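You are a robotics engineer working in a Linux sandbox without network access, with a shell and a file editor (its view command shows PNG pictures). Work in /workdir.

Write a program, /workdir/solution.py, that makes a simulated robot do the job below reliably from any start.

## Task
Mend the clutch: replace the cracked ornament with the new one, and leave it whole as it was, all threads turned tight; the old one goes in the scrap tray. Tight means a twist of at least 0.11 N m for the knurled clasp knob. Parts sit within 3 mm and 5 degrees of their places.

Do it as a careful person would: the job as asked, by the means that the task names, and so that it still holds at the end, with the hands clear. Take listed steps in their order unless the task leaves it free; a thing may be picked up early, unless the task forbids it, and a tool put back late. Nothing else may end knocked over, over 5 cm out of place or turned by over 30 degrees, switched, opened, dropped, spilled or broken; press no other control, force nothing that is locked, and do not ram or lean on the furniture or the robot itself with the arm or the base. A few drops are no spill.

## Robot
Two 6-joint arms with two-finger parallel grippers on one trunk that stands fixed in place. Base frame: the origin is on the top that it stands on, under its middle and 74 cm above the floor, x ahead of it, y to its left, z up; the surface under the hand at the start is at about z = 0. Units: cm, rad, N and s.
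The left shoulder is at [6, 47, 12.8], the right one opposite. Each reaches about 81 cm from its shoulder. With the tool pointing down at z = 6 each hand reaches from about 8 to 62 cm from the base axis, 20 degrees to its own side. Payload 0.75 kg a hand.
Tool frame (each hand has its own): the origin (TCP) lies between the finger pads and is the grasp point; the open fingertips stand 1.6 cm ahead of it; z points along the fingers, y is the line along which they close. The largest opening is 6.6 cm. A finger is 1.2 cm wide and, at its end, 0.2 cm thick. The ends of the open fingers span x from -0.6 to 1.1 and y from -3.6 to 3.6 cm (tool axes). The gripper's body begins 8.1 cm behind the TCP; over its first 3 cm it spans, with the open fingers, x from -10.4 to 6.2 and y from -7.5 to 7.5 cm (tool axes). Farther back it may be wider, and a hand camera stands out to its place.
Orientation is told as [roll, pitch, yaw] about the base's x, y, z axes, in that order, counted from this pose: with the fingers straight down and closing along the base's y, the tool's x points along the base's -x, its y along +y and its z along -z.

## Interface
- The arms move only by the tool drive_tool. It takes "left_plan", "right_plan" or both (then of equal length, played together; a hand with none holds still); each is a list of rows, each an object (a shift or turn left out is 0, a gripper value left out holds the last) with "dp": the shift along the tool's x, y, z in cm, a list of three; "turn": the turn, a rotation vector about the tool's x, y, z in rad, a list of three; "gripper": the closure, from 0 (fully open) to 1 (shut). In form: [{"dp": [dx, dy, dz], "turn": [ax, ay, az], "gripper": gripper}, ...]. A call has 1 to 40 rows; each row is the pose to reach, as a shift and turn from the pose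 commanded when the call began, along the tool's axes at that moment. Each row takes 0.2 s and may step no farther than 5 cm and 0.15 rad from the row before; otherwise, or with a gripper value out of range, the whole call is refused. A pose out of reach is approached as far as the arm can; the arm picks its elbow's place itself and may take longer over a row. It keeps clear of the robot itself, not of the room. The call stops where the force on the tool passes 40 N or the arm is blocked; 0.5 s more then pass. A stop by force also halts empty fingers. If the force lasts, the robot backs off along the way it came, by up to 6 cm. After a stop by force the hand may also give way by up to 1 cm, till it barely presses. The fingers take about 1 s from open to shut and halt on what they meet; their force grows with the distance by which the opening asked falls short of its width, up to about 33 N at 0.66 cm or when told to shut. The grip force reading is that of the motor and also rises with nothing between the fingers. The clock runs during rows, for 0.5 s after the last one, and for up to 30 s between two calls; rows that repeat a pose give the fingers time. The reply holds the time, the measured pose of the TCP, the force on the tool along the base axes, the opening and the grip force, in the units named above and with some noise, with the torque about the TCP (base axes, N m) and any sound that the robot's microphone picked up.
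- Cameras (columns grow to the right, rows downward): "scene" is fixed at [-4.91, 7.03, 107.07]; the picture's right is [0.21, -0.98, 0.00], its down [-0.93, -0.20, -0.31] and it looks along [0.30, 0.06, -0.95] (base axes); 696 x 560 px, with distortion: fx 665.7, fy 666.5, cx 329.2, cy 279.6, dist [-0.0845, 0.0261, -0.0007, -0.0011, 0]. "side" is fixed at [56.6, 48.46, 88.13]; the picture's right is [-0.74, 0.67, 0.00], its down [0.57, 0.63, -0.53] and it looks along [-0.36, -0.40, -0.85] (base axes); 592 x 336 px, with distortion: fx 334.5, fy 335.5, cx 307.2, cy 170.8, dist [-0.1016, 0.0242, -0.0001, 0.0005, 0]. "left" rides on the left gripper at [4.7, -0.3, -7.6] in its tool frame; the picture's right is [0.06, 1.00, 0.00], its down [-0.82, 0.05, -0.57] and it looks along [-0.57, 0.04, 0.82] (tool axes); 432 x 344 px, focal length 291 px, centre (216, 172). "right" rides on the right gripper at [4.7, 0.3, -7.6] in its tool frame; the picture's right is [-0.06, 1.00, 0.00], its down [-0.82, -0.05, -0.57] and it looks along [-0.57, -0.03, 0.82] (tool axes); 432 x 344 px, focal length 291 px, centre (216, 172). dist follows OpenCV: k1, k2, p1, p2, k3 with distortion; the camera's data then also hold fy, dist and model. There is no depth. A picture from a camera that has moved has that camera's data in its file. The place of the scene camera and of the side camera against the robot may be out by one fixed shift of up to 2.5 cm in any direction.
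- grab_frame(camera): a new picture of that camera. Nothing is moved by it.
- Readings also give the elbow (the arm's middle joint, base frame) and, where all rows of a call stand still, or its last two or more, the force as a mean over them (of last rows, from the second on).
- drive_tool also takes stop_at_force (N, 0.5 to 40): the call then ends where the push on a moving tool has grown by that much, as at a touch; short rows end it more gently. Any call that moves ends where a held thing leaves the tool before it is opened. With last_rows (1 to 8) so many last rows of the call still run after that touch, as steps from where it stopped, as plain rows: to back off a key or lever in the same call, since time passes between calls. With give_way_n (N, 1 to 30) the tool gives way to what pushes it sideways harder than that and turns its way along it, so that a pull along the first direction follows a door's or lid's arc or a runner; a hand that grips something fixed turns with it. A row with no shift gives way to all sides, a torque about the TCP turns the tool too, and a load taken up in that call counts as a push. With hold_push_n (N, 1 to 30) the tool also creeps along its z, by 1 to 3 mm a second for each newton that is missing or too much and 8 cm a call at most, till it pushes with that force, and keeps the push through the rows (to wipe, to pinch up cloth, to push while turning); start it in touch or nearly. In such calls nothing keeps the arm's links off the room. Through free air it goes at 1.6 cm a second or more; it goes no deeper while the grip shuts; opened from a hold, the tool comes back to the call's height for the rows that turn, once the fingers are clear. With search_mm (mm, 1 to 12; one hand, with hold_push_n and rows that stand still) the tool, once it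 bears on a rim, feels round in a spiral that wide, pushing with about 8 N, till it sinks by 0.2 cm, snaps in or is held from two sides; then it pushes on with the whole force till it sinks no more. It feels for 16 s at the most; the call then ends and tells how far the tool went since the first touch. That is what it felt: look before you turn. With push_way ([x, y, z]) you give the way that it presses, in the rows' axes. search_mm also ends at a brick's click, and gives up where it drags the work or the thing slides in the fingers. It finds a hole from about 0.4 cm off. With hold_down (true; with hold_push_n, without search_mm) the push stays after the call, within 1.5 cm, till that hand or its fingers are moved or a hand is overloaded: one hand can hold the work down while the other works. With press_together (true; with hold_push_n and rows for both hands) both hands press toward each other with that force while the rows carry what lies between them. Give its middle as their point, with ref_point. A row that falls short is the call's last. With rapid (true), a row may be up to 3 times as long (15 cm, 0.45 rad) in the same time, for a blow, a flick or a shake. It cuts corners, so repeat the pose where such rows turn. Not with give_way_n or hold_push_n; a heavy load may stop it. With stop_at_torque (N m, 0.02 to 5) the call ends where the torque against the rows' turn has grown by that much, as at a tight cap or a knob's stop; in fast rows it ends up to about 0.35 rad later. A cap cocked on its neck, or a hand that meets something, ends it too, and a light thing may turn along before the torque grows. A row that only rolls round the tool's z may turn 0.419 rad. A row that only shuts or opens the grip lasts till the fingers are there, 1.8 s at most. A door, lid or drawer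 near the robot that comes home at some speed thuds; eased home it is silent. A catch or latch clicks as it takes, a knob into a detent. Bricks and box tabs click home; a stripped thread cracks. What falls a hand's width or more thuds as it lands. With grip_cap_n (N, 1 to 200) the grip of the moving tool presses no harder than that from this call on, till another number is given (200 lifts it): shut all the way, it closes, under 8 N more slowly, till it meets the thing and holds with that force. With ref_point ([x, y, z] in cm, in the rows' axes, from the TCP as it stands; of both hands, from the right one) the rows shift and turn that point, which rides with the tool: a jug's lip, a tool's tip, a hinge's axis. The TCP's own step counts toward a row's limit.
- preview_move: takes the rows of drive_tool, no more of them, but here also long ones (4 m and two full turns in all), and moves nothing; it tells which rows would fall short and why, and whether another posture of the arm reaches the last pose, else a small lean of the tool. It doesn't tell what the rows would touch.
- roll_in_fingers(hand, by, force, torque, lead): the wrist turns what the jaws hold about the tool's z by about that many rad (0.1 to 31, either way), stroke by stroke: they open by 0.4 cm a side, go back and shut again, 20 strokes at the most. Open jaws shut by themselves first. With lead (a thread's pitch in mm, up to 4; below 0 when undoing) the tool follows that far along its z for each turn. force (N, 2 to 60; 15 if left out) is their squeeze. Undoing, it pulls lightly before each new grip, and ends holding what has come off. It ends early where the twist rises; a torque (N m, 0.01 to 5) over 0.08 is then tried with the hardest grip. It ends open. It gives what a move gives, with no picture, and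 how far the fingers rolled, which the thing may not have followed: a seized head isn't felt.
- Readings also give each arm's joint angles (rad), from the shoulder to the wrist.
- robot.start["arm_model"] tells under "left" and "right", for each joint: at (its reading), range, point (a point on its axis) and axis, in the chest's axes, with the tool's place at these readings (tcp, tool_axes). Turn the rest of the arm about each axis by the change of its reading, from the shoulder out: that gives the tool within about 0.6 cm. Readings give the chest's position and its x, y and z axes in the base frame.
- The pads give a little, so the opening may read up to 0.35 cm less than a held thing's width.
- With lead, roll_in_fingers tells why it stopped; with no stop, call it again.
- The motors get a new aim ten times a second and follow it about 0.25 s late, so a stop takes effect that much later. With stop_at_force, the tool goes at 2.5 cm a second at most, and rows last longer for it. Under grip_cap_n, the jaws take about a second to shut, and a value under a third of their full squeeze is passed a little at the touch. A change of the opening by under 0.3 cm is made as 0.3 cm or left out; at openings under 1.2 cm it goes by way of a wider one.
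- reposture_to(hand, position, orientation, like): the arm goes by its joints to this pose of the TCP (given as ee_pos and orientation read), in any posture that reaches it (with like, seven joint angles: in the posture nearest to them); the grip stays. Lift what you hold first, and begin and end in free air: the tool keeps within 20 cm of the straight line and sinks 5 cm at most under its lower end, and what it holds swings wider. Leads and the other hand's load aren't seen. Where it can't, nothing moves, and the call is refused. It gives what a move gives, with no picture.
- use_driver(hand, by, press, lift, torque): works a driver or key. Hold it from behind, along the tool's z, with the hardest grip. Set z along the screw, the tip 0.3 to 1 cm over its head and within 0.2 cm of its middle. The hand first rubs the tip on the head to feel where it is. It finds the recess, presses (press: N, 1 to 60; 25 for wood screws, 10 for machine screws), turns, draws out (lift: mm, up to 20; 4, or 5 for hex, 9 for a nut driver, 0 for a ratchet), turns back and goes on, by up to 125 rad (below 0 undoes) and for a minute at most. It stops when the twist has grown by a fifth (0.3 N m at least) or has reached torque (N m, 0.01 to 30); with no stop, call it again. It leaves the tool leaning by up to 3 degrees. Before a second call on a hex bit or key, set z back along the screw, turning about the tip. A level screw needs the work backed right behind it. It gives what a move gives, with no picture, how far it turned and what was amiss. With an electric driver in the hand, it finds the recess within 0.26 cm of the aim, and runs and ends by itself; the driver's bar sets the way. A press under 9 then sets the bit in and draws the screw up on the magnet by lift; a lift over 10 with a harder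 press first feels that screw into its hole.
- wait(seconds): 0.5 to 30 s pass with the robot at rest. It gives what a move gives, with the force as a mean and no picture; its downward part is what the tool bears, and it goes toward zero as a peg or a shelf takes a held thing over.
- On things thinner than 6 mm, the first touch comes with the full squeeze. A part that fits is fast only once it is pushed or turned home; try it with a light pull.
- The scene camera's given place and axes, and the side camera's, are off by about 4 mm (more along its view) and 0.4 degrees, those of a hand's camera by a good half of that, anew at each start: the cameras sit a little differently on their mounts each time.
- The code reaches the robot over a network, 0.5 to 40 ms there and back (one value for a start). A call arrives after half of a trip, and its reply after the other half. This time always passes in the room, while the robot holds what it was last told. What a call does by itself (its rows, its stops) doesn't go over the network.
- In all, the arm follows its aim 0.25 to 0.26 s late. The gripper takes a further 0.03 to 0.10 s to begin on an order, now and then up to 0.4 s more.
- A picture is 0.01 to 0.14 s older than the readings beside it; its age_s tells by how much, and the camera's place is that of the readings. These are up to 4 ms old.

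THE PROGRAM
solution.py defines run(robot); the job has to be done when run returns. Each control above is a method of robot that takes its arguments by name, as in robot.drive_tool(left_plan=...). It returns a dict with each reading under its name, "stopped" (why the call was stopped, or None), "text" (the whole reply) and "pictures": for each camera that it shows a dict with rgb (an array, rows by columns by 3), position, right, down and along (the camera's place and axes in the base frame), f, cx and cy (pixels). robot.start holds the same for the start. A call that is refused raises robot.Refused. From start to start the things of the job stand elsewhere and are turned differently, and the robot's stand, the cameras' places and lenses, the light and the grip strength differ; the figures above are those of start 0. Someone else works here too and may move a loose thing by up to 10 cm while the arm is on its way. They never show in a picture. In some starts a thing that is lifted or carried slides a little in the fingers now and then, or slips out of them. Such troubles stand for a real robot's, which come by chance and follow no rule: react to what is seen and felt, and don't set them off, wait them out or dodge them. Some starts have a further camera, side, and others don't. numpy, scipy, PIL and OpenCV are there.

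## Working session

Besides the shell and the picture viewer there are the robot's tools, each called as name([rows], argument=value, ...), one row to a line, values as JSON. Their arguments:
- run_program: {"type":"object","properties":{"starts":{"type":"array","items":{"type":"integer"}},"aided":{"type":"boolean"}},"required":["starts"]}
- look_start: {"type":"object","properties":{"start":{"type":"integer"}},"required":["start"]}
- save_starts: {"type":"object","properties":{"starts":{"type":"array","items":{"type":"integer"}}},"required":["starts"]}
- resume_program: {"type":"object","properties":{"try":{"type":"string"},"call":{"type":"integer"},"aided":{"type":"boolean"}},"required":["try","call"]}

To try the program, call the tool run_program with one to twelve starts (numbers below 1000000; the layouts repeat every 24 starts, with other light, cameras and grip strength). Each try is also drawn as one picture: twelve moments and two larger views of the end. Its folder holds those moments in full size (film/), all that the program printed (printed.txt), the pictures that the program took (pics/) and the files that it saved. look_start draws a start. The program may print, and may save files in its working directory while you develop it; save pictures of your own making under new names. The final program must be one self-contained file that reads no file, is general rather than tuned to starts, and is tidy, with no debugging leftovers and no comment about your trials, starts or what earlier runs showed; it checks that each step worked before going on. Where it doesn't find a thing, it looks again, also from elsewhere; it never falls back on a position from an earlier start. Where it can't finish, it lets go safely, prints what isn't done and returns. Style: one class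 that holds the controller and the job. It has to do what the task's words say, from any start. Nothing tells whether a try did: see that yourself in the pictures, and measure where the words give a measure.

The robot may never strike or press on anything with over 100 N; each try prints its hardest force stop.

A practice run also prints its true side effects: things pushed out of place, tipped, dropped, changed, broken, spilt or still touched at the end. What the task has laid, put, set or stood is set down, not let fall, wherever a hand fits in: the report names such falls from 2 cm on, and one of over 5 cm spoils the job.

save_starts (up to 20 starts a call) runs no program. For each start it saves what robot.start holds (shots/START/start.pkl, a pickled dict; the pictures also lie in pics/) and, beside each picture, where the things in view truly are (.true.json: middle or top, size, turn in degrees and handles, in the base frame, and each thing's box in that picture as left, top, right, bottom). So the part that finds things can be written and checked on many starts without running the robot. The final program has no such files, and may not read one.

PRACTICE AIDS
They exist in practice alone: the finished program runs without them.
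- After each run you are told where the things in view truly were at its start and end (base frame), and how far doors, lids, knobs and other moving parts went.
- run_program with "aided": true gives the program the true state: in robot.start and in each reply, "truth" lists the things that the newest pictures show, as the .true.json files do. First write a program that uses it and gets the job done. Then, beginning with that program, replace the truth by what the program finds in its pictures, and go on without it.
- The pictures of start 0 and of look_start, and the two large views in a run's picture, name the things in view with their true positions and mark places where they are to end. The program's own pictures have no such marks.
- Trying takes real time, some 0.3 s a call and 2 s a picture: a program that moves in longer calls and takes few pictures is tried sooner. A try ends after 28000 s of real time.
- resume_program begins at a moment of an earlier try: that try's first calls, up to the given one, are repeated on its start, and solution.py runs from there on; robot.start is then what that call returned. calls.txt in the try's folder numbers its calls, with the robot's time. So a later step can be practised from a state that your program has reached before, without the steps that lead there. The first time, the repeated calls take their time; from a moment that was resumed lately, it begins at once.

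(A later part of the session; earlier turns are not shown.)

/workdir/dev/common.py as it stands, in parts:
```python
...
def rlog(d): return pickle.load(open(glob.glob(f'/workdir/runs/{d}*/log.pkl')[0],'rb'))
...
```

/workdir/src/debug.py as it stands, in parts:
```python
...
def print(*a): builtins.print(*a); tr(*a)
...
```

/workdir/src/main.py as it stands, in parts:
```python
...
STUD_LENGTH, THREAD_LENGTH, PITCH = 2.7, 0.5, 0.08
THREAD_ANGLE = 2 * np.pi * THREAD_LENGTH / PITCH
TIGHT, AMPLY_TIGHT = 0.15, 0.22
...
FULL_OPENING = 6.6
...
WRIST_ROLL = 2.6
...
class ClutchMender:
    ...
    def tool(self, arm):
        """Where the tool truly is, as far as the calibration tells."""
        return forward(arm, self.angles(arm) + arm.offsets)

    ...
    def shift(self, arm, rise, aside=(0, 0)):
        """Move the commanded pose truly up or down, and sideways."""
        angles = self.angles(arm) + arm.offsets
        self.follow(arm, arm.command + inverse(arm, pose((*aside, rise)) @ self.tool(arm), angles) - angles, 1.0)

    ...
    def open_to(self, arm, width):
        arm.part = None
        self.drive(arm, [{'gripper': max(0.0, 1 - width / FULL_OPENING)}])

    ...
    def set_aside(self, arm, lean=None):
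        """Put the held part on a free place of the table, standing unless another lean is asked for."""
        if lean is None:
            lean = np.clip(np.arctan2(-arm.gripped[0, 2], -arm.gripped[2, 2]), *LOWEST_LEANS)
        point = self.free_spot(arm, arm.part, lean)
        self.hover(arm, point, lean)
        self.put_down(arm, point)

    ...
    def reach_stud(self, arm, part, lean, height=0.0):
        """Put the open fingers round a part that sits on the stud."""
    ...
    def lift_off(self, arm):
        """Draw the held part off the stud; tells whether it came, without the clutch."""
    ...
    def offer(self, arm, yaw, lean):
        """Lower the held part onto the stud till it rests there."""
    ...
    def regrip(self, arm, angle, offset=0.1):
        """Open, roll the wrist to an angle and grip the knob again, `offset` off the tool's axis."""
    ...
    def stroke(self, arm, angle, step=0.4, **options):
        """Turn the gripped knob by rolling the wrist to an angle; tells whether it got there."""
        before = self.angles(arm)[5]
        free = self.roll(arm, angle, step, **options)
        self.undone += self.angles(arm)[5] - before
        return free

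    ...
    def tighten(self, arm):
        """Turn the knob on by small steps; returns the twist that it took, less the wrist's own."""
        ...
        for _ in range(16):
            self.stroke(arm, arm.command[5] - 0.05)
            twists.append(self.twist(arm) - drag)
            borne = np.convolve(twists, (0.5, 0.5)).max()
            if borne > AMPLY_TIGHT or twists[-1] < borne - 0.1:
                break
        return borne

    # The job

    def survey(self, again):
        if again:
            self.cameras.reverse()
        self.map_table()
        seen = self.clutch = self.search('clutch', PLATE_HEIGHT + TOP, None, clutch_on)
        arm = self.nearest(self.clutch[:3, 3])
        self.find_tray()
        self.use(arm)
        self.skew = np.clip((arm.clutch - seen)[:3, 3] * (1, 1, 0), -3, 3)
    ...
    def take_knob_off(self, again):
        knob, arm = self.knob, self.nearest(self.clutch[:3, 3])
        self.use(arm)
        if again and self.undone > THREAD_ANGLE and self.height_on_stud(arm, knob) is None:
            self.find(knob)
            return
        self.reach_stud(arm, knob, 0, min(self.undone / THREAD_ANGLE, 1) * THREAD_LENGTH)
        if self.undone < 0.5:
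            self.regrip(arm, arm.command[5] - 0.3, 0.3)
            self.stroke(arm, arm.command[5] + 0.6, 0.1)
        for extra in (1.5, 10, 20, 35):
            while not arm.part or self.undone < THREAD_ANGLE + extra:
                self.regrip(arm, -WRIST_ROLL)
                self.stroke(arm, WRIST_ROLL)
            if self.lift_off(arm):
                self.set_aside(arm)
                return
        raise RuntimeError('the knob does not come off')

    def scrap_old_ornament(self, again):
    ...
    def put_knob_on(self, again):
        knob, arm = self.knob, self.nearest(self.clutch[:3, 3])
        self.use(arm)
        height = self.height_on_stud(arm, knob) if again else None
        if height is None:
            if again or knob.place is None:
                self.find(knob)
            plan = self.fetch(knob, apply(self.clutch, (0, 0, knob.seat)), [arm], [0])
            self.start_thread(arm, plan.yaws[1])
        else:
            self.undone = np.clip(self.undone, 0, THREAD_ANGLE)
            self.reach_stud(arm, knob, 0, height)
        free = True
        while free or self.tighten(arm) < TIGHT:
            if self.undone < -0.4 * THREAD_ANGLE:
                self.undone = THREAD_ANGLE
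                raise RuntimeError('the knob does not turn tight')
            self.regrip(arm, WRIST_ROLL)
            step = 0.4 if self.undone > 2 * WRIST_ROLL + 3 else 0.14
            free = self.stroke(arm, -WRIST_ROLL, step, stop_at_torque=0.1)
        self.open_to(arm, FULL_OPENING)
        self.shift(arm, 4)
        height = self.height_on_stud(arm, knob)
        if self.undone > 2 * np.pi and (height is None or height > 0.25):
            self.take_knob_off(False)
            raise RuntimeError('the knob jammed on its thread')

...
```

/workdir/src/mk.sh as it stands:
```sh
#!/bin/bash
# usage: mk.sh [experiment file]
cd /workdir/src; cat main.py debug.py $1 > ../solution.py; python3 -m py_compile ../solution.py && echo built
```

```bash
cd /workdir; python3 - <<'E'
p='src/main.py'; s=open(p).read()
def rep(a,b):
    global s
    assert s.count(a)==1,(s.count(a),a)
    s=s.replace(a,b)
rep('''        free = True
        while free or self.tighten(arm) < TIGHT:
            if self.undone < -0.4 * THREAD_ANGLE:
                self.undone = THREAD_ANGLE
                raise RuntimeError('the knob does not turn tight')
            self.regrip(arm, WRIST_ROLL)
            step = 0.4 if self.undone > 2 * WRIST_ROLL + 3 else 0.14
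            free = self.stroke(arm, -WRIST_ROLL, step, stop_at_torque=0.1)
''','''        self.screw_home(arm)
''')
rep('''    # The job

''','''    def screw_home(self, arm):
        """Turn the knob in till it bears well over the twist that counts as tight."""
        wanted = AMPLY_TIGHT
        while self.undone > -0.4 * THREAD_ANGLE:
            self.regrip(arm, WRIST_ROLL)
            step = 0.4 if self.undone > 2 * WRIST_ROLL + 3 else 0.14
            if not self.stroke(arm, -WRIST_ROLL, step, stop_at_torque=0.1):
                wanted = max(wanted - 0.03, TIGHT)
                if self.tighten(arm) > wanted:
                    return
        self.undone = THREAD_ANGLE
        raise RuntimeError('the knob does not turn tight')

    # The job

''')
open(p,'w').write(s)
E
src/mk.sh
```

```text
built
```

run_program(starts=[9,18,20,24,28,29,31,32,34,35,39,40], aided=true)

```text
start 9: the program ran to its end; ended at 614 s after 482 calls; force stops 0; side effects: none; picture: runs/025_start9/film.png
truly, at the start (base frame, cm): ornament middle [18.8, -4.8, 1.0], turned 50.0 degrees; knurled clasp knob middle [29.0, 0.0, 15.1], turned -90.0 degrees; cracked ornament middle [29.0, 0.0, 13.1], turned -90.0 degrees; scrap tray top [38.7, 32.8, 0.4], turned -83.0 degrees; box clutch middle [29.0, 0.0, 8.0], turned -90.0 degrees; scrap tray middle [38.7, 32.8, 1.3], turned -83.0 degrees; leaflet middle [68.6, 12.5, 13.3], turned -86.0 degrees
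truly, at the end (base frame, cm): ornament middle [29.0, 0.0, 13.1], turned 97.0 degrees; knurled clasp knob middle [29.0, 0.1, 15.1], turned 166.0 degrees; cracked ornament middle [39.5, 32.2, 1.4], turned -136.0 degrees; scrap tray top [38.7, 32.8, 0.4], turned -83.0 degrees; scrap tray middle [38.7, 32.8, 1.3], turned -83.0 degrees
      !! 259 drive_tool stopped in row 7 (left hand): the held thing left the tool; the commanded pose is now the measured one [('heard', 'thud')]
Could not screw the knob on tight: the knob slipped out of the fingers.
      [454-475 t603] tighten(left) -> 0.23
The clutch is mended.
real 541 cpu 32 sim 613.5

start 18: the program ran to its end; ended at 466 s after 385 calls; force stops 0; side effects: none; picture: runs/025_start18/film.png
truly, at the start (base frame, cm): ornament middle [33.5, -11.4, 1.0], turned 124.0 degrees; knurled clasp knob middle [24.0, 0.0, 15.1], turned -90.0 degrees; cracked ornament middle [24.0, 0.0, 13.1], turned -90.0 degrees; scrap tray top [40.6, 17.2, 0.4], turned -60.0 degrees; box clutch middle [24.0, 0.0, 8.0], turned -90.0 degrees; scrap tray middle [40.6, 17.2, 1.3], turned -60.0 degrees; leaflet middle [62.2, 7.4, 13.3], turned -93.0 degrees
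truly, at the end (base frame, cm): ornament middle [24.0, 0.1, 13.1], turned 121.0 degrees; knurled clasp knob middle [24.0, 0.1, 15.1], turned -75.0 degrees; cracked ornament middle [40.8, 17.0, 1.4], turned -114.0 degrees; scrap tray top [40.6, 17.2, 0.4], turned -60.0 degrees; scrap tray middle [40.6, 17.2, 1.3], turned -60.0 degrees; repair ticket middle [60.4, -33.0, 3.1], turned -90.0 degrees
      [361-378 t455] tighten(left) -> 0.20
The clutch is mended.
real 432 cpu 22 sim 465.6

start 20: the program ran to its end; ended at 520 s after 426 calls; force stops 0; side effects: none; picture: runs/025_start20/film.png
truly, at the start (base frame, cm): ornament middle [27.2, -21.2, 1.0], turned -13.0 degrees; knurled clasp knob middle [24.0, 5.0, 15.1], turned -90.0 degrees; cracked ornament middle [24.0, 5.0, 13.1], turned -90.0 degrees; scrap tray top [40.6, 32.2, 0.4], turned -59.0 degrees; box clutch middle [24.0, 5.0, 8.0], turned -90.0 degrees; scrap tray middle [40.6, 32.2, 1.3], turned -59.0 degrees; leaflet middle [64.1, 8.9, 13.3], turned -95.0 degrees
truly, at the end (base frame, cm): ornament middle [24.0, 4.9, 13.1], turned 123.0 degrees; knurled clasp knob middle [24.0, 4.9, 15.1], turned 69.0 degrees; cracked ornament middle [40.9, 31.3, 1.4], turned -125.0 degrees; scrap tray top [40.6, 32.2, 0.4], turned -59.0 degrees; scrap tray middle [40.6, 32.2, 1.3], turned -59.0 degrees; box clutch middle [24.0, 4.9, 8.0], turned -91.0 degrees
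Could not put the cracked ornament in the tray: the cracked ornament slipped out of the fingers.
      [399-418 t509] tighten(left) -> 0.23
The clutch is mended.
real 480 cpu 26 sim 519.8

start 24: the program ran to its end; ended at 450 s after 368 calls; force stops 0; side effects: none; picture: runs/025_start24/film.png
truly, at the start (base frame, cm): ornament middle [36.8, -8.2, 1.0], turned -28.0 degrees; knurled clasp knob middle [19.0, 10.0, 15.1], turned -90.0 degrees; cracked ornament middle [19.0, 10.0, 13.1], turned -90.0 degrees; scrap tray top [30.2, 29.9, 0.4], turned -72.0 degrees; scrap tray middle [30.2, 29.9, 1.3], turned -72.0 degrees; box clutch middle [19.0, 10.0, 8.0], turned -90.0 degrees; leaflet middle [61.6, 14.7, 13.3], turned -95.0 degrees
truly, at the end (base frame, cm): ornament middle [19.0, 9.9, 13.1], turned -121.0 degrees; knurled clasp knob middle [19.0, 9.9, 15.1], turned 61.0 degrees; cracked ornament middle [29.8, 29.6, 1.4], turned -124.0 degrees; scrap tray top [30.2, 29.9, 0.4], turned -72.0 degrees; scrap tray middle [30.2, 29.9, 1.3], turned -72.0 degrees; box clutch middle [19.0, 9.9, 8.0], turned -91.0 degrees; repair ticket middle [55.4, -23.0, 3.1], turned -90.0 degrees
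      [343-360 t440] tighten(left) -> 0.25
The clutch is mended.
real 424 cpu 19 sim 450.1

start 28: the program ran to its end; ended at 478 s after 405 calls; force stops 0; side effects: none; picture: runs/025_start28/film.png
truly, at the start (base frame, cm): ornament middle [43.3, -4.9, 1.0], turned -160.0 degrees; knurled clasp knob middle [24.0, 5.0, 15.1], turned -90.0 degrees; cracked ornament middle [24.0, 5.0, 13.1], turned -90.0 degrees; scrap tray top [34.9, 27.1, 0.4], turned -70.0 degrees; box clutch middle [24.0, 5.0, 8.0], turned -90.0 degrees; scrap tray middle [34.9, 27.1, 1.3], turned -70.0 degrees; leaflet middle [64.4, 10.1, 13.3], turned -95.0 degrees
truly, at the end (base frame, cm): ornament middle [23.9, 5.1, 13.1], turned 149.0 degrees; knurled clasp knob middle [23.9, 5.0, 15.1], turned 18.0 degrees; cracked ornament middle [34.7, 26.7, 1.4], turned -128.0 degrees; scrap tray top [34.9, 27.1, 0.4], turned -70.0 degrees; scrap tray middle [34.9, 27.1, 1.3], turned -70.0 degrees
      [383-397 t467] tighten(left) -> 0.27
The clutch is mended.
real 433 cpu 25 sim 478.2

start 29: the program ran to its end; ended at 492 s after 413 calls; force stops 0; side effects: none; picture: runs/025_start29/film.png
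truly, at the start (base frame, cm): ornament middle [27.6, -13.5, 1.0], turned -17.0 degrees; knurled clasp knob middle [24.0, 5.0, 15.1], turned -90.0 degrees; cracked ornament middle [24.0, 5.0, 13.1], turned -90.0 degrees; scrap tray top [23.8, 33.3, 0.4], turned -110.0 degrees; box clutch middle [24.0, 5.0, 8.0], turned -90.0 degrees; scrap tray middle [23.8, 33.3, 1.3], turned -110.0 degrees; leaflet middle [63.5, 8.7, 13.3], turned -97.0 degrees
truly, at the end (base frame, cm): ornament middle [24.0, 5.1, 13.1], turned -60.0 degrees; knurled clasp knob middle [24.0, 5.0, 15.1], turned 62.0 degrees; cracked ornament middle [24.4, 32.7, 1.4], turned -129.0 degrees; scrap tray top [23.8, 33.3, 0.4], turned -110.0 degrees; scrap tray middle [23.8, 33.3, 1.3], turned -110.0 degrees
      [366-383 t463] tighten(left) -> 0.17
      [391-405 t482] tighten(left) -> 0.29
The clutch is mended.
real 459 cpu 23 sim 492.3

start 31: the program ran to its end; ended at 609 s after 509 calls; force stops 0; side effects: none; picture: runs/025_start31/film.png
truly, at the start (base frame, cm): ornament middle [27.1, 11.7, 1.0], turned -75.0 degrees; knurled clasp knob middle [11.0, 10.0, 15.1], turned 90.0 degrees; cracked ornament middle [11.0, 10.0, 13.1], turned 90.0 degrees; scrap tray top [19.7, -13.3, 0.4], turned 90.0 degrees; box clutch middle [11.0, 10.0, 8.0], turned 90.0 degrees; scrap tray middle [19.7, -13.3, 1.3], turned 90.0 degrees
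truly, at the end (base frame, cm): ornament middle [11.1, 10.0, 13.1], turned -32.0 degrees; knurled clasp knob middle [11.0, 10.0, 15.1], turned -82.0 degrees; cracked ornament middle [20.0, -12.8, 1.4], turned 6.0 degrees; scrap tray top [19.2, -12.8, 0.4], turned 90.0 degrees; scrap tray middle [19.2, -12.8, 1.3], turned 90.0 degrees; box clutch middle [11.0, 10.0, 8.0], turned 89.0 degrees
Could not take the knob off: the knob slipped out of the fingers.
      !! 106 drive_tool stopped in row 11 (left hand): the held thing left the tool; the commanded pose is now the measured one []
Could not take the knob off: the knob slipped out of the fingers.
      !! 137 drive_tool stopped in row 12 (left hand): the held thing left the tool; the commanded pose is now the measured one []
Could not take the knob off: the knob slipped out of the fingers.
Could not put the cracked ornament in the tray: the cracked ornament slipped out of the fingers.
      [484-502 t599] tighten(left) -> 0.23
The clutch is mended.
real 541 cpu 28 sim 608.6

start 32: the program ran to its end; ended at 462 s after 391 calls; force stops 0; side effects: none; picture: runs/025_start32/film.png
truly, at the start (base frame, cm): ornament middle [20.5, -18.1, 1.0], turned 101.0 degrees; knurled clasp knob middle [29.0, -5.0, 15.1], turned -90.0 degrees; cracked ornament middle [29.0, -5.0, 13.1], turned -90.0 degrees; scrap tray top [40.9, 22.8, 0.4], turned -60.0 degrees; box clutch middle [29.0, -5.0, 8.0], turned -90.0 degrees; scrap tray middle [40.9, 22.8, 1.3], turned -60.0 degrees; leaflet middle [70.6, -9.5, 13.3], turned -87.0 degrees
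truly, at the end (base frame, cm): ornament middle [29.0, -4.9, 13.1], turned 91.0 degrees; knurled clasp knob middle [29.0, -4.9, 15.1], turned -49.0 degrees; cracked ornament middle [41.2, 22.1, 1.4], turned -103.0 degrees; scrap tray top [40.8, 22.8, 0.4], turned -60.0 degrees; scrap tray middle [40.8, 22.8, 1.3], turned -60.0 degrees
      [369-383 t451] tighten(right) -> 0.25
The clutch is mended.
real 424 cpu 22 sim 462.0

start 34: the program ran to its end; ended at 444 s after 369 calls; force stops 0; side effects: none; picture: runs/025_start34/film.png
truly, at the start (base frame, cm): ornament middle [43.3, 0.7, 1.0], turned -177.0 degrees; knurled clasp knob middle [29.0, 10.0, 15.1], turned -90.0 degrees; cracked ornament middle [29.0, 10.0, 13.1], turned -90.0 degrees; scrap tray top [24.4, 36.5, 0.4], turned -84.0 degrees; scrap tray middle [24.4, 36.5, 1.3], turned -84.0 degrees; box clutch middle [29.0, 10.0, 8.0], turned -90.0 degrees; leaflet middle [63.1, 21.6, 13.3], turned -79.0 degrees
truly, at the end (base frame, cm): ornament middle [29.0, 9.9, 13.1], turned -121.0 degrees; knurled clasp knob middle [29.0, 9.9, 15.1], turned 57.0 degrees; cracked ornament middle [24.0, 36.0, 1.4], turned -113.0 degrees; scrap tray top [24.4, 36.5, 0.4], turned -84.0 degrees; scrap tray middle [24.4, 36.5, 1.3], turned -84.0 degrees; box clutch middle [29.0, 9.9, 8.0], turned -91.0 degrees
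      [348-362 t435] tighten(left) -> 0.30
The clutch is mended.
real 418 cpu 20 sim 444.4

start 35: the program ran to its end; ended at 517 s after 432 calls; force stops 0; side effects: none; picture: runs/025_start35/film.png
truly, at the start (base frame, cm): ornament middle [30.8, -15.4, 1.0], turned -24.0 degrees; knurled clasp knob middle [29.0, 10.0, 15.1], turned -90.0 degrees; cracked ornament middle [29.0, 10.0, 13.1], turned -90.0 degrees; scrap tray top [24.2, 35.5, 0.4], turned -68.0 degrees; box clutch middle [29.0, 10.0, 8.0], turned -90.0 degrees; scrap tray middle [24.2, 35.5, 1.3], turned -68.0 degrees; leaflet middle [61.0, 12.0, 13.3], turned -92.0 degrees
truly, at the end (base frame, cm): ornament middle [29.0, 10.1, 13.1], turned 28.0 degrees; knurled clasp knob middle [29.0, 10.1, 15.1], turned 80.0 degrees; cracked ornament middle [23.5, 35.1, 1.4], turned -118.0 degrees; scrap tray top [24.3, 35.5, 0.4], turned -68.0 degrees; scrap tray middle [24.3, 35.5, 1.3], turned -68.0 degrees; box clutch middle [29.0, 10.1, 8.0], turned -91.0 degrees
      [407-425 t508] tighten(left) -> 0.27
The clutch is mended.
real 470 cpu 25 sim 517.3

start 39: the program ran to its end; ended at 439 s after 359 calls; force stops 0; side effects: none; picture: runs/025_start39/film.png
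truly, at the start (base frame, cm): ornament middle [24.2, 23.3, 1.0], turned 167.0 degrees; knurled clasp knob middle [11.0, 10.0, 15.1], turned 90.0 degrees; cracked ornament middle [11.0, 10.0, 13.1], turned 90.0 degrees; scrap tray top [18.4, -19.5, 0.4], turned 57.0 degrees; box clutch middle [11.0, 10.0, 8.0], turned 90.0 degrees; scrap tray middle [18.4, -19.5, 1.3], turned 57.0 degrees
truly, at the end (base frame, cm): ornament middle [10.9, 10.0, 13.1], turned -152.0 degrees; knurled clasp knob middle [10.9, 9.9, 15.1], turned -74.0 degrees; cracked ornament middle [18.9, -19.2, 1.4], turned 8.0 degrees; scrap tray top [18.3, -19.3, 0.4], turned 56.0 degrees; scrap tray middle [18.3, -19.3, 1.3], turned 56.0 degrees; box clutch middle [10.9, 9.9, 8.0], turned 90.0 degrees
      [334-352 t429] tighten(left) -> 0.27
The clutch is mended.
real 422 cpu 19 sim 439.1

start 40: the program ran to its end; ended at 523 s after 443 calls; force stops 0; side effects: none; picture: runs/025_start40/film.png
truly, at the start (base frame, cm): ornament middle [33.0, -17.1, 1.0], turned -160.0 degrees; knurled clasp knob middle [29.0, 0.0, 15.1], turned -90.0 degrees; cracked ornament middle [29.0, 0.0, 13.1], turned -90.0 degrees; scrap tray top [22.0, 22.8, 0.4], turned -79.0 degrees; box clutch middle [29.0, 0.0, 8.0], turned -90.0 degrees; scrap tray middle [22.0, 22.8, 1.3], turned -79.0 degrees; leaflet middle [58.2, 1.6, 13.3], turned -71.0 degrees
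truly, at the end (base frame, cm): ornament middle [29.0, 0.0, 13.1], turned 148.0 degrees; knurled clasp knob middle [29.0, -0.1, 15.1], turned -77.0 degrees; cracked ornament middle [23.9, 21.2, 1.4], turned -151.0 degrees; scrap tray top [22.0, 22.8, 0.4], turned -79.0 degrees; scrap tray middle [22.0, 22.8, 1.3], turned -79.0 degrees
      [422-436 t513] tighten(right) -> 0.23
The clutch is mended.
real 473 cpu 28 sim 523.1
```

```bash
cd /workdir; ls runs | tail -14; wc -l src/main.py solution.py; grep -n "RAISED\|Could not\|!!" runs/025_start31/trace.txt | cut -c1-250
```

```text
024_start6
024_start9
025_start18
025_start20
025_start24
025_start28
025_start29
025_start31
025_start32
025_start34
025_start35
025_start39
025_start40
025_start9
  1410 src/main.py
  1494 solution.py
  2904 total
74:      [75-76 t117] slide(left,[0.1  0.03 0.74],T[11.07  9.92 12.48]z[0.5 0. ],4.60,0.15) -> RAISED
75:    [69-76 t117] lift_off(left) -> RAISED
76:  [15-76 t117] take_knob_off(False) -> RAISED
77:Could not take the knob off: the knob slipped out of the fingers.
99:      !! 106 drive_tool stopped in row 11 (left hand): the held thing left the tool; the commanded pose is now the measured one []
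100:    [106-106 t155] stroke(left,2.60) -> RAISED undone 42.0 tw 0.11 open 0.0 F [-1.3, 2.1, -0.6] M [-0.03, -0.03, 0.11]
101:  [82-106 t155] take_knob_off(True) -> RAISED
102:Could not take the knob off: the knob slipped out of the fingers.
124:      !! 137 drive_tool stopped in row 12 (left hand): the held thing left the tool; the commanded pose is now the measured one []
125:    [137-137 t191] stroke(left,2.60) -> RAISED undone 42.0 tw -0.11 open 0.0 F [-1.2, -1.1, 3.6] M [0.07, -0.04, -0.11]
126:  [112-137 t191] take_knob_off(True) -> RAISED
127:Could not take the knob off: the knob slipped out of the fingers.
188:        [206-210 t271] slide(left,[ 0.14 -0.01  1.03],T[10.95  9.88 12.37]z[1.4 0.2],4.60,0.15) -> RAISED
189:      [201-210 t271] lift_off(left) -> RAISED
190:    [189-210 t271] take_old_ornament_off() -> RAISED
191:  [189-210 t271] scrap_old_ornament(False) -> RAISED
192:Could not put the cracked ornament in the tray: the cracked ornament slipped out of the fingers.
385:      !! 483 drive_tool stopped in row 29 (left hand): the torque grew by the amount asked; the commanded pose is now the measured one []
```

```bash
cd /workdir; sed -n 30,175p runs/025_start31/trace.txt | grep -v "park\|use(\|plan(\|grip_pose\|centre(\|regrip" | cut -c1-260
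```

```text
      [21-21 t30] watch_clutch(left) -> True hits 89 share 0.70 clutch T[11.07  9.92 12.48]z[0.5 0. ] sd [0.17 0.44 0.26]
      [22-25 t33] slide(left,[0.10,0,0.85],T[11.1   9.92 15.48]z[0.5 0. ],0) -> True
    [15-25 t33] reach_stud(left,knob,0,0.00) -> None
      [30-30 t38] grasp(left,knob,T[11.1   9.92 15.48]z[0.5 0. ]) -> None rel [ 0.15 -0.07  2.94] tilt 0.3 TRUE [0. 0. 3.] tilt 0 yaw 90.0 cl [11.0, 10.0, 8.0] 0 undone 0.0 tw 0.09 open 2.36 F [-0.9, -2.1, 3.9] M [0.17, 0.02, 0.09]
    [31-31 t39] stroke(left,1.76,0.10) -> True rel [ 0.14 -0.05  2.94] tilt 0.2 TRUE [0. 0. 3.] tilt 0 yaw 124.0 cl [11.0, 9.9, 8.0] 0 undone 0.6 tw -0.11 open 2.36 F [-1.2, 2.1, 2.9] M [-0.03, -0.08, -0.11]
      [34-36 t45] slide(left,[0.10,0,0.85],T[11.1   9.92 15.49]z[0.5 0. ],0,0.20) -> True
      [37-37 t46] grasp(left,knob,T[11.1   9.92 15.49]z[0.5 0. ]) -> None rel [ 0.03 -0.03  3.04] tilt 0.1 TRUE [0. 0. 3.] tilt 0 yaw 124.0 cl [11.0, 9.9, 8.0] 0 undone 0.6 tw 0.12 open 2.38 F [-0.6, 3.4, 0.7] M [0.08, -0.08, 0.12]
    [38-38 t49] stroke(left,2.60) -> True rel [-0.06 -0.08  3.04] tilt 0.9 TRUE [0.  0.  3.1] tilt 0 yaw 61.0 cl [10.9, 9.9, 8.0] 0 undone 5.8 tw -0.07 open 2.38 F [-0.1, 3.5, -0.9] M [-0.02, 0.11, -0.07]
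      [42-42 t56] grasp(left,knob,T[11.1   9.92 15.56]z[0.5 0. ]) -> None rel [0.02 0.06 3.07] tilt 0.2 TRUE [0.  0.  3.1] tilt 0 yaw 60.0 cl [11.0, 9.9, 8.0] 0 undone 5.8 tw 0.05 open 2.3 F [-0.8, -0.6, -1.3] M [-0.05, -0.03, 0.05]
    [43-43 t59] stroke(left,2.60) -> True rel [-0.16 -0.04  3.13] tilt 1.0 TRUE [-0.1  0.   3.1] tilt 1 yaw -2.0 cl [10.9, 9.9, 8.0] 1 undone 11.0 tw -0.10 open 2.3 F [0.1, 0.1, 2.2] M [0.1, 0.11, -0.1]
      [47-47 t65] grasp(left,knob,T[11.1   9.92 15.62]z[0.5 0. ]) -> None rel [0.03 0.   3.14] tilt 0.0 TRUE [0.  0.  3.1] tilt 0 yaw -2.0 cl [11.0, 9.9, 8.0] 0 undone 11.0 tw 0.00 open 2.39 F [-0.9, -2.0, 0.9] M [0.01, -0.01, 0.0]
    [48-48 t68] stroke(left,2.60) -> True rel [-0.05  0.01  3.2 ] tilt 1.4 TRUE [0.  0.  3.2] tilt 0 yaw -65.0 cl [10.9, 10.0, 8.0] 0 undone 16.1 tw -0.05 open 2.39 F [-0.3, 1.7, 0.3] M [-0.04, 0.13, -0.05]
      [51-51 t73] grasp(left,knob,T[11.1   9.92 15.69]z[0.5 0. ]) -> None rel [ 0.03 -0.04  3.21] tilt 0.1 TRUE [0.  0.  3.2] tilt 0 yaw -64.0 cl [10.9, 10.0, 8.0] 0 undone 16.1 tw 0.10 open 2.36 F [0.9, -3.2, 0.9] M [0.03, -0.02, 0.1]
    [52-52 t76] stroke(left,2.60) -> True rel [-0.08 -0.01  3.34] tilt 0.8 TRUE [0.  0.  3.2] tilt 0 yaw -128.0 cl [10.9, 10.1, 8.0] 0 undone 21.3 tw -0.10 open 2.36 F [0.9, -1.0, 2.7] M [0.02, 0.19, -0.1]
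      [55-55 t82] grasp(left,knob,T[11.1   9.92 15.76]z[0.5 0. ]) -> None rel [ 0.08 -0.08  3.27] tilt 0.3 TRUE [0.  0.  3.2] tilt 0 yaw -123.0 cl [10.9, 10.1, 8.0] 0 undone 21.3 tw 0.10 open 2.3 F [0.9, -4.6, 1.6] M [0.05, 0.05, 0.1]
    [56-56 t85] stroke(left,2.60) -> True rel [-0.18 -0.13  3.33] tilt 0.6 TRUE [0.  0.  3.3] tilt 0 yaw 175.0 cl [10.9, 10.1, 8.0] 0 undone 26.5 tw -0.05 open 2.3 F [0.0, 1.9, 0.0] M [-0.21, 0.13, -0.05]
      [59-59 t90] grasp(left,knob,T[11.1   9.92 15.82]z[0.5 0. ]) -> None rel [ 0.07 -0.01  3.34] tilt 0.1 TRUE [0.  0.  3.3] tilt 0 yaw 176.0 cl [10.9, 10.1, 8.0] 0 undone 26.5 tw 0.10 open 2.39 F [0.2, -1.3, 3.2] M [0.05, 0.05, 0.1]
    [60-60 t94] stroke(left,2.60) -> True rel [-0.05 -0.13  3.34] tilt 0.7 TRUE [0.  0.  3.4] tilt 0 yaw 112.0 cl [10.9, 10.1, 8.0] 0 undone 31.7 tw -0.10 open 2.39 F [-0.3, -2.8, 4.7] M [0.14, 0.18, -0.1]
      [63-63 t100] grasp(left,knob,T[11.1   9.92 15.89]z[0.5 0. ]) -> None rel [ 0.04 -0.04  3.4 ] tilt 0.1 TRUE [0.  0.  3.4] tilt 0 yaw 112.0 cl [10.9, 10.1, 8.0] 0 undone 31.7 tw 0.09 open 2.36 F [0.6, -3.6, 2.4] M [0.06, 0.0, 0.09]
    [64-64 t103] stroke(left,2.60) -> True rel [-0.12 -0.    3.4 ] tilt 0.9 TRUE [0.  0.  3.4] tilt 0 yaw 49.0 cl [10.9, 10.1, 8.0] 0 undone 36.9 tw -0.12 open 2.36 F [0.5, -0.3, 0.3] M [-0.04, 0.22, -0.12]
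      [67-67 t108] grasp(left,knob,T[11.1   9.92 15.95]z[0.5 0. ]) -> None rel [-0.05  0.03  3.47] tilt 0.1 TRUE [0.  0.  3.4] tilt 0 yaw 49.0 cl [10.9, 10.1, 8.0] 0 undone 36.9 tw 0.03 open 2.39 F [-0.9, 1.6, 0.1] M [-0.03, -0.02, 0.03]
    [68-68 t112] stroke(left,2.60) -> True rel [-0.07  0.02  3.47] tilt 0.9 TRUE [ 0.  -0.1  3.5] tilt 1 yaw -14.0 cl [10.9, 10.1, 8.0] 0 undone 42.0 tw -0.09 open 2.39 F [0.3, -2.5, 4.0] M [-0.04, -0.06, -0.09]
      [69-73 t115] slide(left,[0.1  0.03 0.74],T[11.07  9.92 12.48]z[0.5 0. ],4.07,0.15) -> True rel [ 0.12 -0.    4.19] tilt 1.0 TRUE [ 0.2 -0.1  4.1] tilt 1 yaw -13.0 cl [10.9, 10.1, 8.0] 0
        [75-74 t115] watch_held(left,..) -> True hits 49 share 0.92 held T[0.09 0.   0.7 ]z[ 0.1 -0.9] rel [ 0.16 -0.    4.23] tilt 1.1 TRUE [ 0.2 -0.1  4.1] tilt 1 yaw -13.0 cl [10.9, 10.1, 8.0] 0
        [75-74 t115] watch_clutch(left,..,True) -> True hits 38 share 0.90 clutch T[11.04 10.   12.57]z[1.4 0.2] sd [0.16 0.44 0.26] rel [ 0.19 -0.08  4.15] tilt 1.5 TRUE [ 0.2 -0.1  4.1] tilt 1 yaw -13.0 cl [10.9, 10.1, 8.0] 0
      [74-74 t115] watch_both(left,True) -> True hits 38 share 0.90
      [75-76 t117] slide(left,[0.1  0.03 0.74],T[11.07  9.92 12.48]z[0.5 0. ],4.60,0.15) -> RAISED
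    [69-76 t117] lift_off(left) -> RAISED
  [15-76 t117] take_knob_off(False) -> RAISED
Could not take the knob off: the knob slipped out of the fingers.
      [78-80 t127] travel(left,T[28.   45.12 28.  ]z[ 0. -0.]) -> None
  [77-81 t128] let_go() -> None
        [82-82 t131] travel(left,T[10.2  12.98 21.34]z[ 0. -0.]) -> None
      [82-82 t131] face(left,[11.11 10.01 15.57],15,0) -> None
      [84-83 t131] watch_clutch(left,..,True) -> True hits 111 share 0.96 clutch T[11.15 10.   12.56]z[ 1.9 -0.5] sd [0.18 0.44 0.26]
    [82-83 t131] height_on_stud(left,knob) -> 0.36 hits 111 share 0.96
      [85-85 t135] travel(left,T[11.37  9.97 19.9 ]z[0. 0.]) -> None
      [86-86 t135] watch_clutch(left) -> True hits 105 share 0.74 clutch T[11.13  9.96 12.51]z[ 0.5 -0. ] sd [0.17 0.44 0.26]
      [87-95 t142] settle(left,T[11.26  9.97 18.06]z[0. 0.]) -> None miss [ 0.08 -0.01 -0.1 ] [-0.3  -0.02  0.16]
      [96-96 t142] watch_clutch(left) -> True hits 101 share 0.73 clutch T[10.95 10.03 12.6 ]z[ 0.4 -0.1] sd [0.17 0.42 0.25]
      [97-102 t147] slide(left,[0.10,0,0.85],T[10.97 10.03 16.1 ]z[ 0.4 -0.1],0) -> True
    [84-102 t147] reach_stud(left,knob,0,0.50) -> None
      [105-105 t152] grasp(left,knob,T[10.97 10.03 16.1 ]z[ 0.4 -0.1]) -> None rel [ 0.03 -0.01  3.46] tilt 0.1 TRUE [0.1 0.  3.5] tilt 0 yaw -4.0 cl [11.0, 10.1, 8.0] 0 undone 42.0 tw 0.06 open 2.39 F [0.9, 0.2, 1.0] M [-0.1, 0.04, 0.06]
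      !! 106 drive_tool stopped in row 11 (left hand): the held thing left the tool; the commanded pose is now the measured one []
    [106-106 t155] stroke(left,2.60) -> RAISED undone 42.0 tw 0.11 open 0.0 F [-1.3, 2.1, -0.6] M [-0.03, -0.03, 0.11]
  [82-106 t155] take_knob_off(True) -> RAISED
Could not take the knob off: the knob slipped out of the fingers.
      [108-110 t163] travel(left,T[28.   45.12 28.  ]z[ 0. -0.]) -> None
  [107-111 t164] let_go() -> None
        [112-112 t167] travel(left,T[10.07 13.   21.37]z[ 0. -0.]) -> None
      [112-112 t167] face(left,[10.97 10.03 15.6 ],15,0) -> None
      [114-113 t167] watch_clutch(left,..,True) -> True hits 136 share 0.98 clutch T[10.9   9.81 12.7 ]z[ 1.  -0.5] sd [0.18 0.43 0.25]
    [112-113 t167] height_on_stud(left,knob) -> 0.39 hits 136 share 0.98
      [115-115 t172] travel(left,T[11.06  9.79 20.05]z[0. 0.]) -> None
      [116-116 t172] watch_clutch(left) -> True hits 110 share 0.77 clutch T[10.85  9.84 12.63]z[ 0.5 -0.1] sd [0.17 0.43 0.25]
      [117-123 t177] settle(left,T[10.98  9.84 18.18]z[0. 0.]) -> None miss [ 0.06 -0.01 -0.01] [-0.17  0.08  0.44]
      [124-124 t177] watch_clutch(left) -> True hits 101 share 0.75 clutch T[10.89  9.83 12.62]z[ 0.4 -0. ] sd [0.17 0.42 0.23]
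      [125-131 t182] slide(left,[0.10,0,0.85],T[10.92  9.82 16.12]z[ 0.4 -0. ],0) -> True
    [114-131 t182] reach_stud(left,knob,0,0.50) -> None
      [136-136 t188] grasp(left,knob,T[10.92  9.82 16.12]z[ 0.4 -0. ]) -> None rel [-0.05  0.05  3.5 ] tilt 0.3 TRUE [0.  0.  3.5] tilt 0 yaw -2.0 cl [10.9, 9.9, 8.0] 0 undone 42.0 tw 0.04 open 2.39 F [0.0, 1.9, -0.3] M [-0.07, -0.01, 0.04]
      !! 137 drive_tool stopped in row 12 (left hand): the held thing left the tool; the commanded pose is now the measured one []
    [137-137 t191] stroke(left,2.60) -> RAISED undone 42.0 tw -0.11 open 0.0 F [-1.2, -1.1, 3.6] M [0.07, -0.04, -0.11]
  [112-137 t191] take_knob_off(True) -> RAISED
Could not take the knob off: the knob slipped out of the fingers.
      [139-141 t200] travel(left,T[28.   45.12 28.  ]z[ 0. -0.]) -> None
  [138-142 t201] let_go() -> None
        [143-143 t205] travel(left,T[10.02 12.8  21.39]z[ 0. -0.]) -> None
      [143-143 t205] face(left,[10.91  9.82 15.62],15,0) -> None
      [145-144 t205] watch_clutch(left,..,True) -> True hits 133 share 0.99 clutch T[10.99  9.82 12.7 ]z[ 0.9 -0.4] sd [0.18 0.42 0.23]
    [143-144 t205] height_on_stud(left,knob) -> 0.37 hits 133 share 0.99
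      [146-146 t209] travel(left,T[11.15  9.8  20.05]z[0. 0.]) -> None
      [147-147 t209] watch_clutch(left) -> True hits 108 share 0.75 clutch T[10.88  9.88 12.61]z[ 0.6 -0.1] sd [0.17 0.42 0.23]
      [148-149 t211] settle(left,T[11.02  9.88 18.16]z[0. 0.]) -> None miss [0.17 0.01 0.  ] [ 0.04 -0.23 -0.62]
      [150-150 t211] watch_clutch(left) -> True hits 94 share 0.70 clutch T[10.87  9.84 12.48]z[ 0.4 -0.1] sd [0.17 0.42 0.22]
      [151-154 t214] slide(left,[0.10,0,0.85],T[10.89  9.84 15.98]z[ 0.4 -0.1],0) -> True
    [145-154 t214] reach_stud(left,knob,0,0.50) -> None
      [157-160 t220] slide(left,[0.10,0,0.85],T[10.89  9.84 15.98]z[ 0.4 -0.1],0,0.20) -> True
      [163-163 t223] grasp(left,knob,T[10.89  9.84 15.98]z[ 0.4 -0.1]) -> None rel [0.09 0.07 3.5 ] tilt 0.2 TRUE [0.  0.  3.5] tilt 0 yaw -2.0 cl [10.9, 9.9, 8.0] 0 undone 42.0 tw -0.01 open 2.39 F [0.7, 1.7, -0.8] M [-0.05, -0.05, -0.01]
    [164-164 t226] stroke(left,2.60) -> True rel [ 0.14 -0.09  3.56] tilt 0.9 TRUE [0.  0.  3.5] tilt 1 yaw -65.0 cl [10.9, 9.9, 8.0] 0 undone 47.2 tw -0.08 open 2.39 F [0.5, -1.8, 1.3] M [0.1, -0.06, -0.08]
      [165-168 t229] slide(left,[ 0.12 -0.08  0.95],T[10.87  9.84 12.48]z[ 0.4 -0.1],4.16,0.15) -> True rel [-0.03  0.06  4.15] tilt 1.6 TRUE [-0.1  0.   4.1] tilt 1 yaw -64.0 cl [10.9, 10.0, 8.0] 0
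        [170-169 t229] watch_held(left,..) -> True hits 47 share 0.89 held T[ 0.18 -0.01  0.87]z[-0.1 -0.8] rel [-0.12  0.03  4.24] tilt 1.6 TRUE [-0.1  0.   4.1] tilt 1 yaw -64.0 cl [10.9, 10.0, 8.0] 0
        [170-169 t229] watch_clutch(left,..,True) -> True hits 35 share 1.00 clutch T[10.87  9.87 12.54]z[1.4 0.2] sd [0.15 0.42 0.23] rel [-0.12  0.    4.17] tilt 1.9 TRUE [-0.1  0.   4.1] tilt 1 yaw -64.0 cl [10.9, 10.0, 8.0] 0
      [169-169 t229] watch_both(left,True) -> True hits 35 share 1.00
      [170-171 t231] slide(left,[ 0.12 -0.08  0.95],T[10.87  9.84 12.48]z[ 0.4 -0.1],4.60,0.15) -> True rel [-0.1  -0.15  4.64] tilt 1.7 TRUE [-0.1 -0.2  4.7] tilt 1 yaw -64.0 cl [10.9, 10.0, 8.0] 0
        [173-172 t231] watch_held(left,..) -> True hits 46 share 0.87 held T[ 0.17 -0.01  0.89]z[-0.1 -0.8] rel [-0.09 -0.14  4.62] tilt 1.7 TRUE [-0.1 -0.2  4.7] tilt 1 yaw -64.0 cl [10.9, 10.0, 8.0] 0
        [173-172 t231] watch_clutch(left,..,True) -> False hits 30 share 1.00 clutch T[10.87  9.87 12.54]z[1.4 0.2] sd [0.15 0.42 0.23] rel [-0.09 -0.14  4.62] tilt 1.7 TRUE [-0.1 -0.2  4.7] tilt 1 yaw -64.0 cl [10.9, 10.0, 8.0] 0
      [172-172 t231] watch_both(left,True) -> False hits 30 share 1.00
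    [165-172 t231] lift_off(left) -> True
      [173-172 t231] free_spot(left,knob,0.00) -> [21.71  4.03  1.46]
        [173-175 t238] travel(left,T[21.85  3.93  5.84]z[ 0. -0.]) -> None
        [176-176 t239] settle(left,T[21.85  3.93  5.84]z[ 0. -0.],0.40) -> None miss [-0.08 -0.13 -0.08] [-0.33  0.37 -0.66]
      [173-176 t239] hover(left,[21.71  4.03  1.46],0.00) -> None
        [177-186 t246] slide(left,[ 0.17 -0.01  0.89],T[21.71  4.03  1.46]z[0. 0.],-1.50,0.40,0.40) -> False TRUE [21.9, 4.2, 1.0] tilt 1
      [177-188 t249] put_down(left,[21.71  4.03  1.46]) -> None
    [173-188 t249] set_aside(left) -> None
  [143-188 t249] take_knob_off(True) -> None
```

```bash
cd /workdir; cat > src/e5.py <<'E'

RESUME = ('025_start31', 81)
def experiment(job):
    arm = job.arms[0]; knob = job.knob
    for trial in range(3):
        job.reach_stud(arm, knob, 0, THREAD_LENGTH)
        job.regrip(arm, arm.command[5])
        came = job.lift_off(arm)
        print('plain pull', came)
        if not came:
            job.stroke(arm, arm.command[5] - 1.5, 0.2)
            job.stroke(arm, arm.command[5] + 2.5, 0.2, stop_at_torque=0.1)
            came = job.lift_off(arm)
            print('in and out', came)
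        if came:
            job.offer(arm, 0.0 if abs(job.tool(arm)[0, 0] + 1) < 1 else np.pi, 0)
        job.open_to(arm, FULL_OPENING); job.shift(arm, 4)
E
src/mk.sh e5.py; grep -n "grip_pose(left,knob" runs/025_start31/trace.txt | head -2 | cut -c1-200;  grep -n "plan(knob" runs/025_start31/trace.txt | head -2 | cut -c1-200
```

```text
built
26:      [16-15 t23] grip_pose(left,knob,[11.21 10.03 15.56],0) -> T[11.31 10.04 16.41]z[0. 0.]
89:      [85-84 t132] grip_pose(left,knob,[11.27  9.96 16.05],0) -> T[11.37  9.97 16.9 ]z[0. 0.]
25:        [16-15 t23] plan(knob,[[11.21 10.03 15.56]],[left],[0]) -> {arm=left lean=0 yaws=[0.07]}
88:        [85-84 t132] plan(knob,[[11.27  9.96 16.05]],[left],[0]) -> {arm=left lean=0 yaws=[0.07]}
```

resume_program(try="025_start31", call=81, aided=true)

```text
start 31: the program ran to its end; ended at 241 s after 156 calls; force stops 0; side effects: none; picture: runs/026_start31/film.png
truly, at the start (base frame, cm): ornament middle [27.1, 11.7, 1.0], turned -75.0 degrees; knurled clasp knob middle [11.0, 10.0, 15.1], turned 90.0 degrees; cracked ornament middle [11.0, 10.0, 13.1], turned 90.0 degrees; scrap tray top [19.7, -13.3, 0.4], turned 90.0 degrees; box clutch middle [11.0, 10.0, 8.0], turned 90.0 degrees; scrap tray middle [19.7, -13.3, 1.3], turned 90.0 degrees
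truly, at the end (base frame, cm): ornament middle [27.1, 11.7, 1.0], turned -75.0 degrees; knurled clasp knob middle [11.1, 10.1, 15.6], turned -21.0 degrees; cracked ornament middle [11.0, 10.0, 13.1], turned 89.0 degrees; scrap tray top [19.7, -13.3, 0.4], turned 90.0 degrees; box clutch middle [11.0, 10.1, 8.0], turned 90.0 degrees; scrap tray middle [19.7, -13.3, 1.3], turned 90.0 degrees; leaflet middle [-24.4, 3.5, 13.3], turned 79.0 degrees
plain pull True
plain pull True
plain pull True
real 98 cpu 7 sim 241.1
```

```bash
cd /workdir; python3 - <<'E'
p='src/main.py'; s=open(p).read()
def rep(a,b):
    global s
    assert s.count(a)==1,(s.count(a),a)
    s=s.replace(a,b)
rep('''        for extra in (1.5, 10, 20, 35):
            while not arm.part or self.undone < THREAD_ANGLE + extra:
                self.regrip(arm, -WRIST_ROLL)
                self.stroke(arm, WRIST_ROLL)
            if self.lift_off(arm):
                self.set_aside(arm)
                return
        raise RuntimeError('the knob does not come off')
''','''        else:
            self.regrip(arm, arm.command[5])
        while self.undone < THREAD_ANGLE + 1.5 or not self.lift_off(arm):
            if self.undone > 2 * THREAD_ANGLE:
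                self.undone = THREAD_ANGLE
                raise RuntimeError('the knob does not come off')
            self.regrip(arm, -WRIST_ROLL)
            self.stroke(arm, WRIST_ROLL)
        self.set_aside(arm)
''')
open(p,'w').write(s)
E
cd dev; cat > t4.py <<'E'
from lg import *
import glob,os
for run in sys.argv[1:]:
    L=[x for x in rlog(run) if x[0]!='state']; last={}
    for n,(name,k,r) in enumerate(L):
        for t in r.get('truth',[]):
            if t['name']=='scrap tray' and 'centre' in t:
                c=np.array(t['centre'])
                if 'c' in last and norm(c-last['c'])>0.15: print(run,n,'(last seen',last['n'],')',last['c'],c,t['tilt'],{s:(r.get(s+'_ee_pos'),r.get(s+'_contact_force'),r.get(s+'_opening')) for s in('left','right')})
                last=dict(c=c,n=n)
E
python3 t4.py 025_start31 025_start39; cd ..; sed -n 193,250p runs/025_start31/trace.txt | grep "hover\|put_down\|slide(\|face\|over_tray\|plan(" | cut -c1-200
```

```text
025_start31 274 (last seen 273 ) [ 19.7 -13.3   1.3] [ 19.3 -13.4   1.3] 0 {'left': ([20.87, -12.87, 2.27], [1.7, -2.3, 5.5], 5.21), 'right': ([27.89, -45.3, 27.66], [-0.7, -0.6, 0.3], 6.59)}
025_start31 275 (last seen 274 ) [ 19.3 -13.4   1.3] [ 19.2 -12.8   1.3] 0 {'left': ([20.68, -12.12, 4.29], [0.8, 0.3, -3.9], 5.22), 'right': ([27.89, -45.3, 27.66], [0.3, -0.2, 0.7], 6.59)}
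025_start39 172 (last seen 171 ) [ 18.4 -19.5   1.3] [ 18.3 -19.3   1.3] 0 {'left': ([18.02, -19.27, 6.42], [-1.0, 5.0, -2.5], 5.24), 'right': ([28.0, -45.13, 27.97], [0.3, -0.1, -0.1], 6.6)}
      [216-217 t284] face(left,[10.9   9.97 13.43],15,0) -> None
      [219-218 t284] plan(cracked ornament,[[10.95  9.84 13.47],[ 20.06 -12.92   1.4 ]],[left,right]) -> {arm=left lean=0.30 yaws=[0.06,-1.34]}
          [220-219 t287] plan(cracked ornament,[[10.95  9.84 13.47]],[left],[0.30]) -> {arm=left lean=0.30 yaws=[0.06]}
        [224-227 t295] slide(left,[0.20,0,0.95],T[10.99  9.83 13.33]z[ 1.3 -0.2],0) -> True
        [229-233 t300] slide(left,[ 0.16 -0.03  0.93],T[10.97  9.83 12.33]z[ 1.3 -0.2],1.55,0.15) -> True rel [ 0.01 -0.07  1.52] tilt 0.3 TRUE [-0.1  0.   1.5] tilt 0 yaw 87.0 cl [10.9, 9.9, 8.0] 0
        [235-245 t308] slide(left,[ 0.16 -0.03  0.93],T[10.97  9.83 12.33]z[ 1.3 -0.2],4.60,0.15) -> True rel [-0.17 -0.06  4.78] tilt 0.7 TRUE [ 0.  -0.1  4.6] tilt 1 yaw 87.0 cl [10.9, 9.9, 8.0] 0
        [247-246 t308] plan(cracked ornament,[[ 20.06 -12.92   1.86]],[left],[0.30]) -> {arm=left lean=0.30 yaws=[-1.34]}
    [247-254 t319] hover(left,[ 20.06 -12.92   1.86],0.30) -> None
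    [255-255 t319] over_tray(left,1.20) -> True
      [256-273 t332] slide(left,[ 0.38 -0.02  0.57],T[ 20.06 -12.92   1.86]z[0. 0.],-1.50,0.40,0.40) -> False TRUE [20.5, -13.3, 1.4] tilt 0
    [256-275 t335] put_down(left,[ 20.06 -12.92   1.86]) -> None
    [276-278 t340] face(left,[ 20.06 -12.92   1.86],22) -> None
      [283-282 t346] plan(new ornament,[[27.09 11.98  1.  ],[10.95  9.83 13.46]],[left,right],[0,0.15,0.30,0.45,0.60,-0.30]) -> {arm=left lean=0 yaws=[-1.03,0.06]}
        [284-285 t354] face(left,[27.09 11.98  1.46],20) -> None
        [287-286 t354] plan(new ornament,[[27.08 11.51  1.34]],[left],[0]) -> {arm=left lean=0 yaws=[-1.03]}
          [287-286 t354] plan(new ornament,[[27.08 11.51  1.34]],[left],[0]) -> {arm=left lean=0 yaws=[-1.03]}
```

```bash
cd /workdir; src/mk.sh
```

```text
built
```

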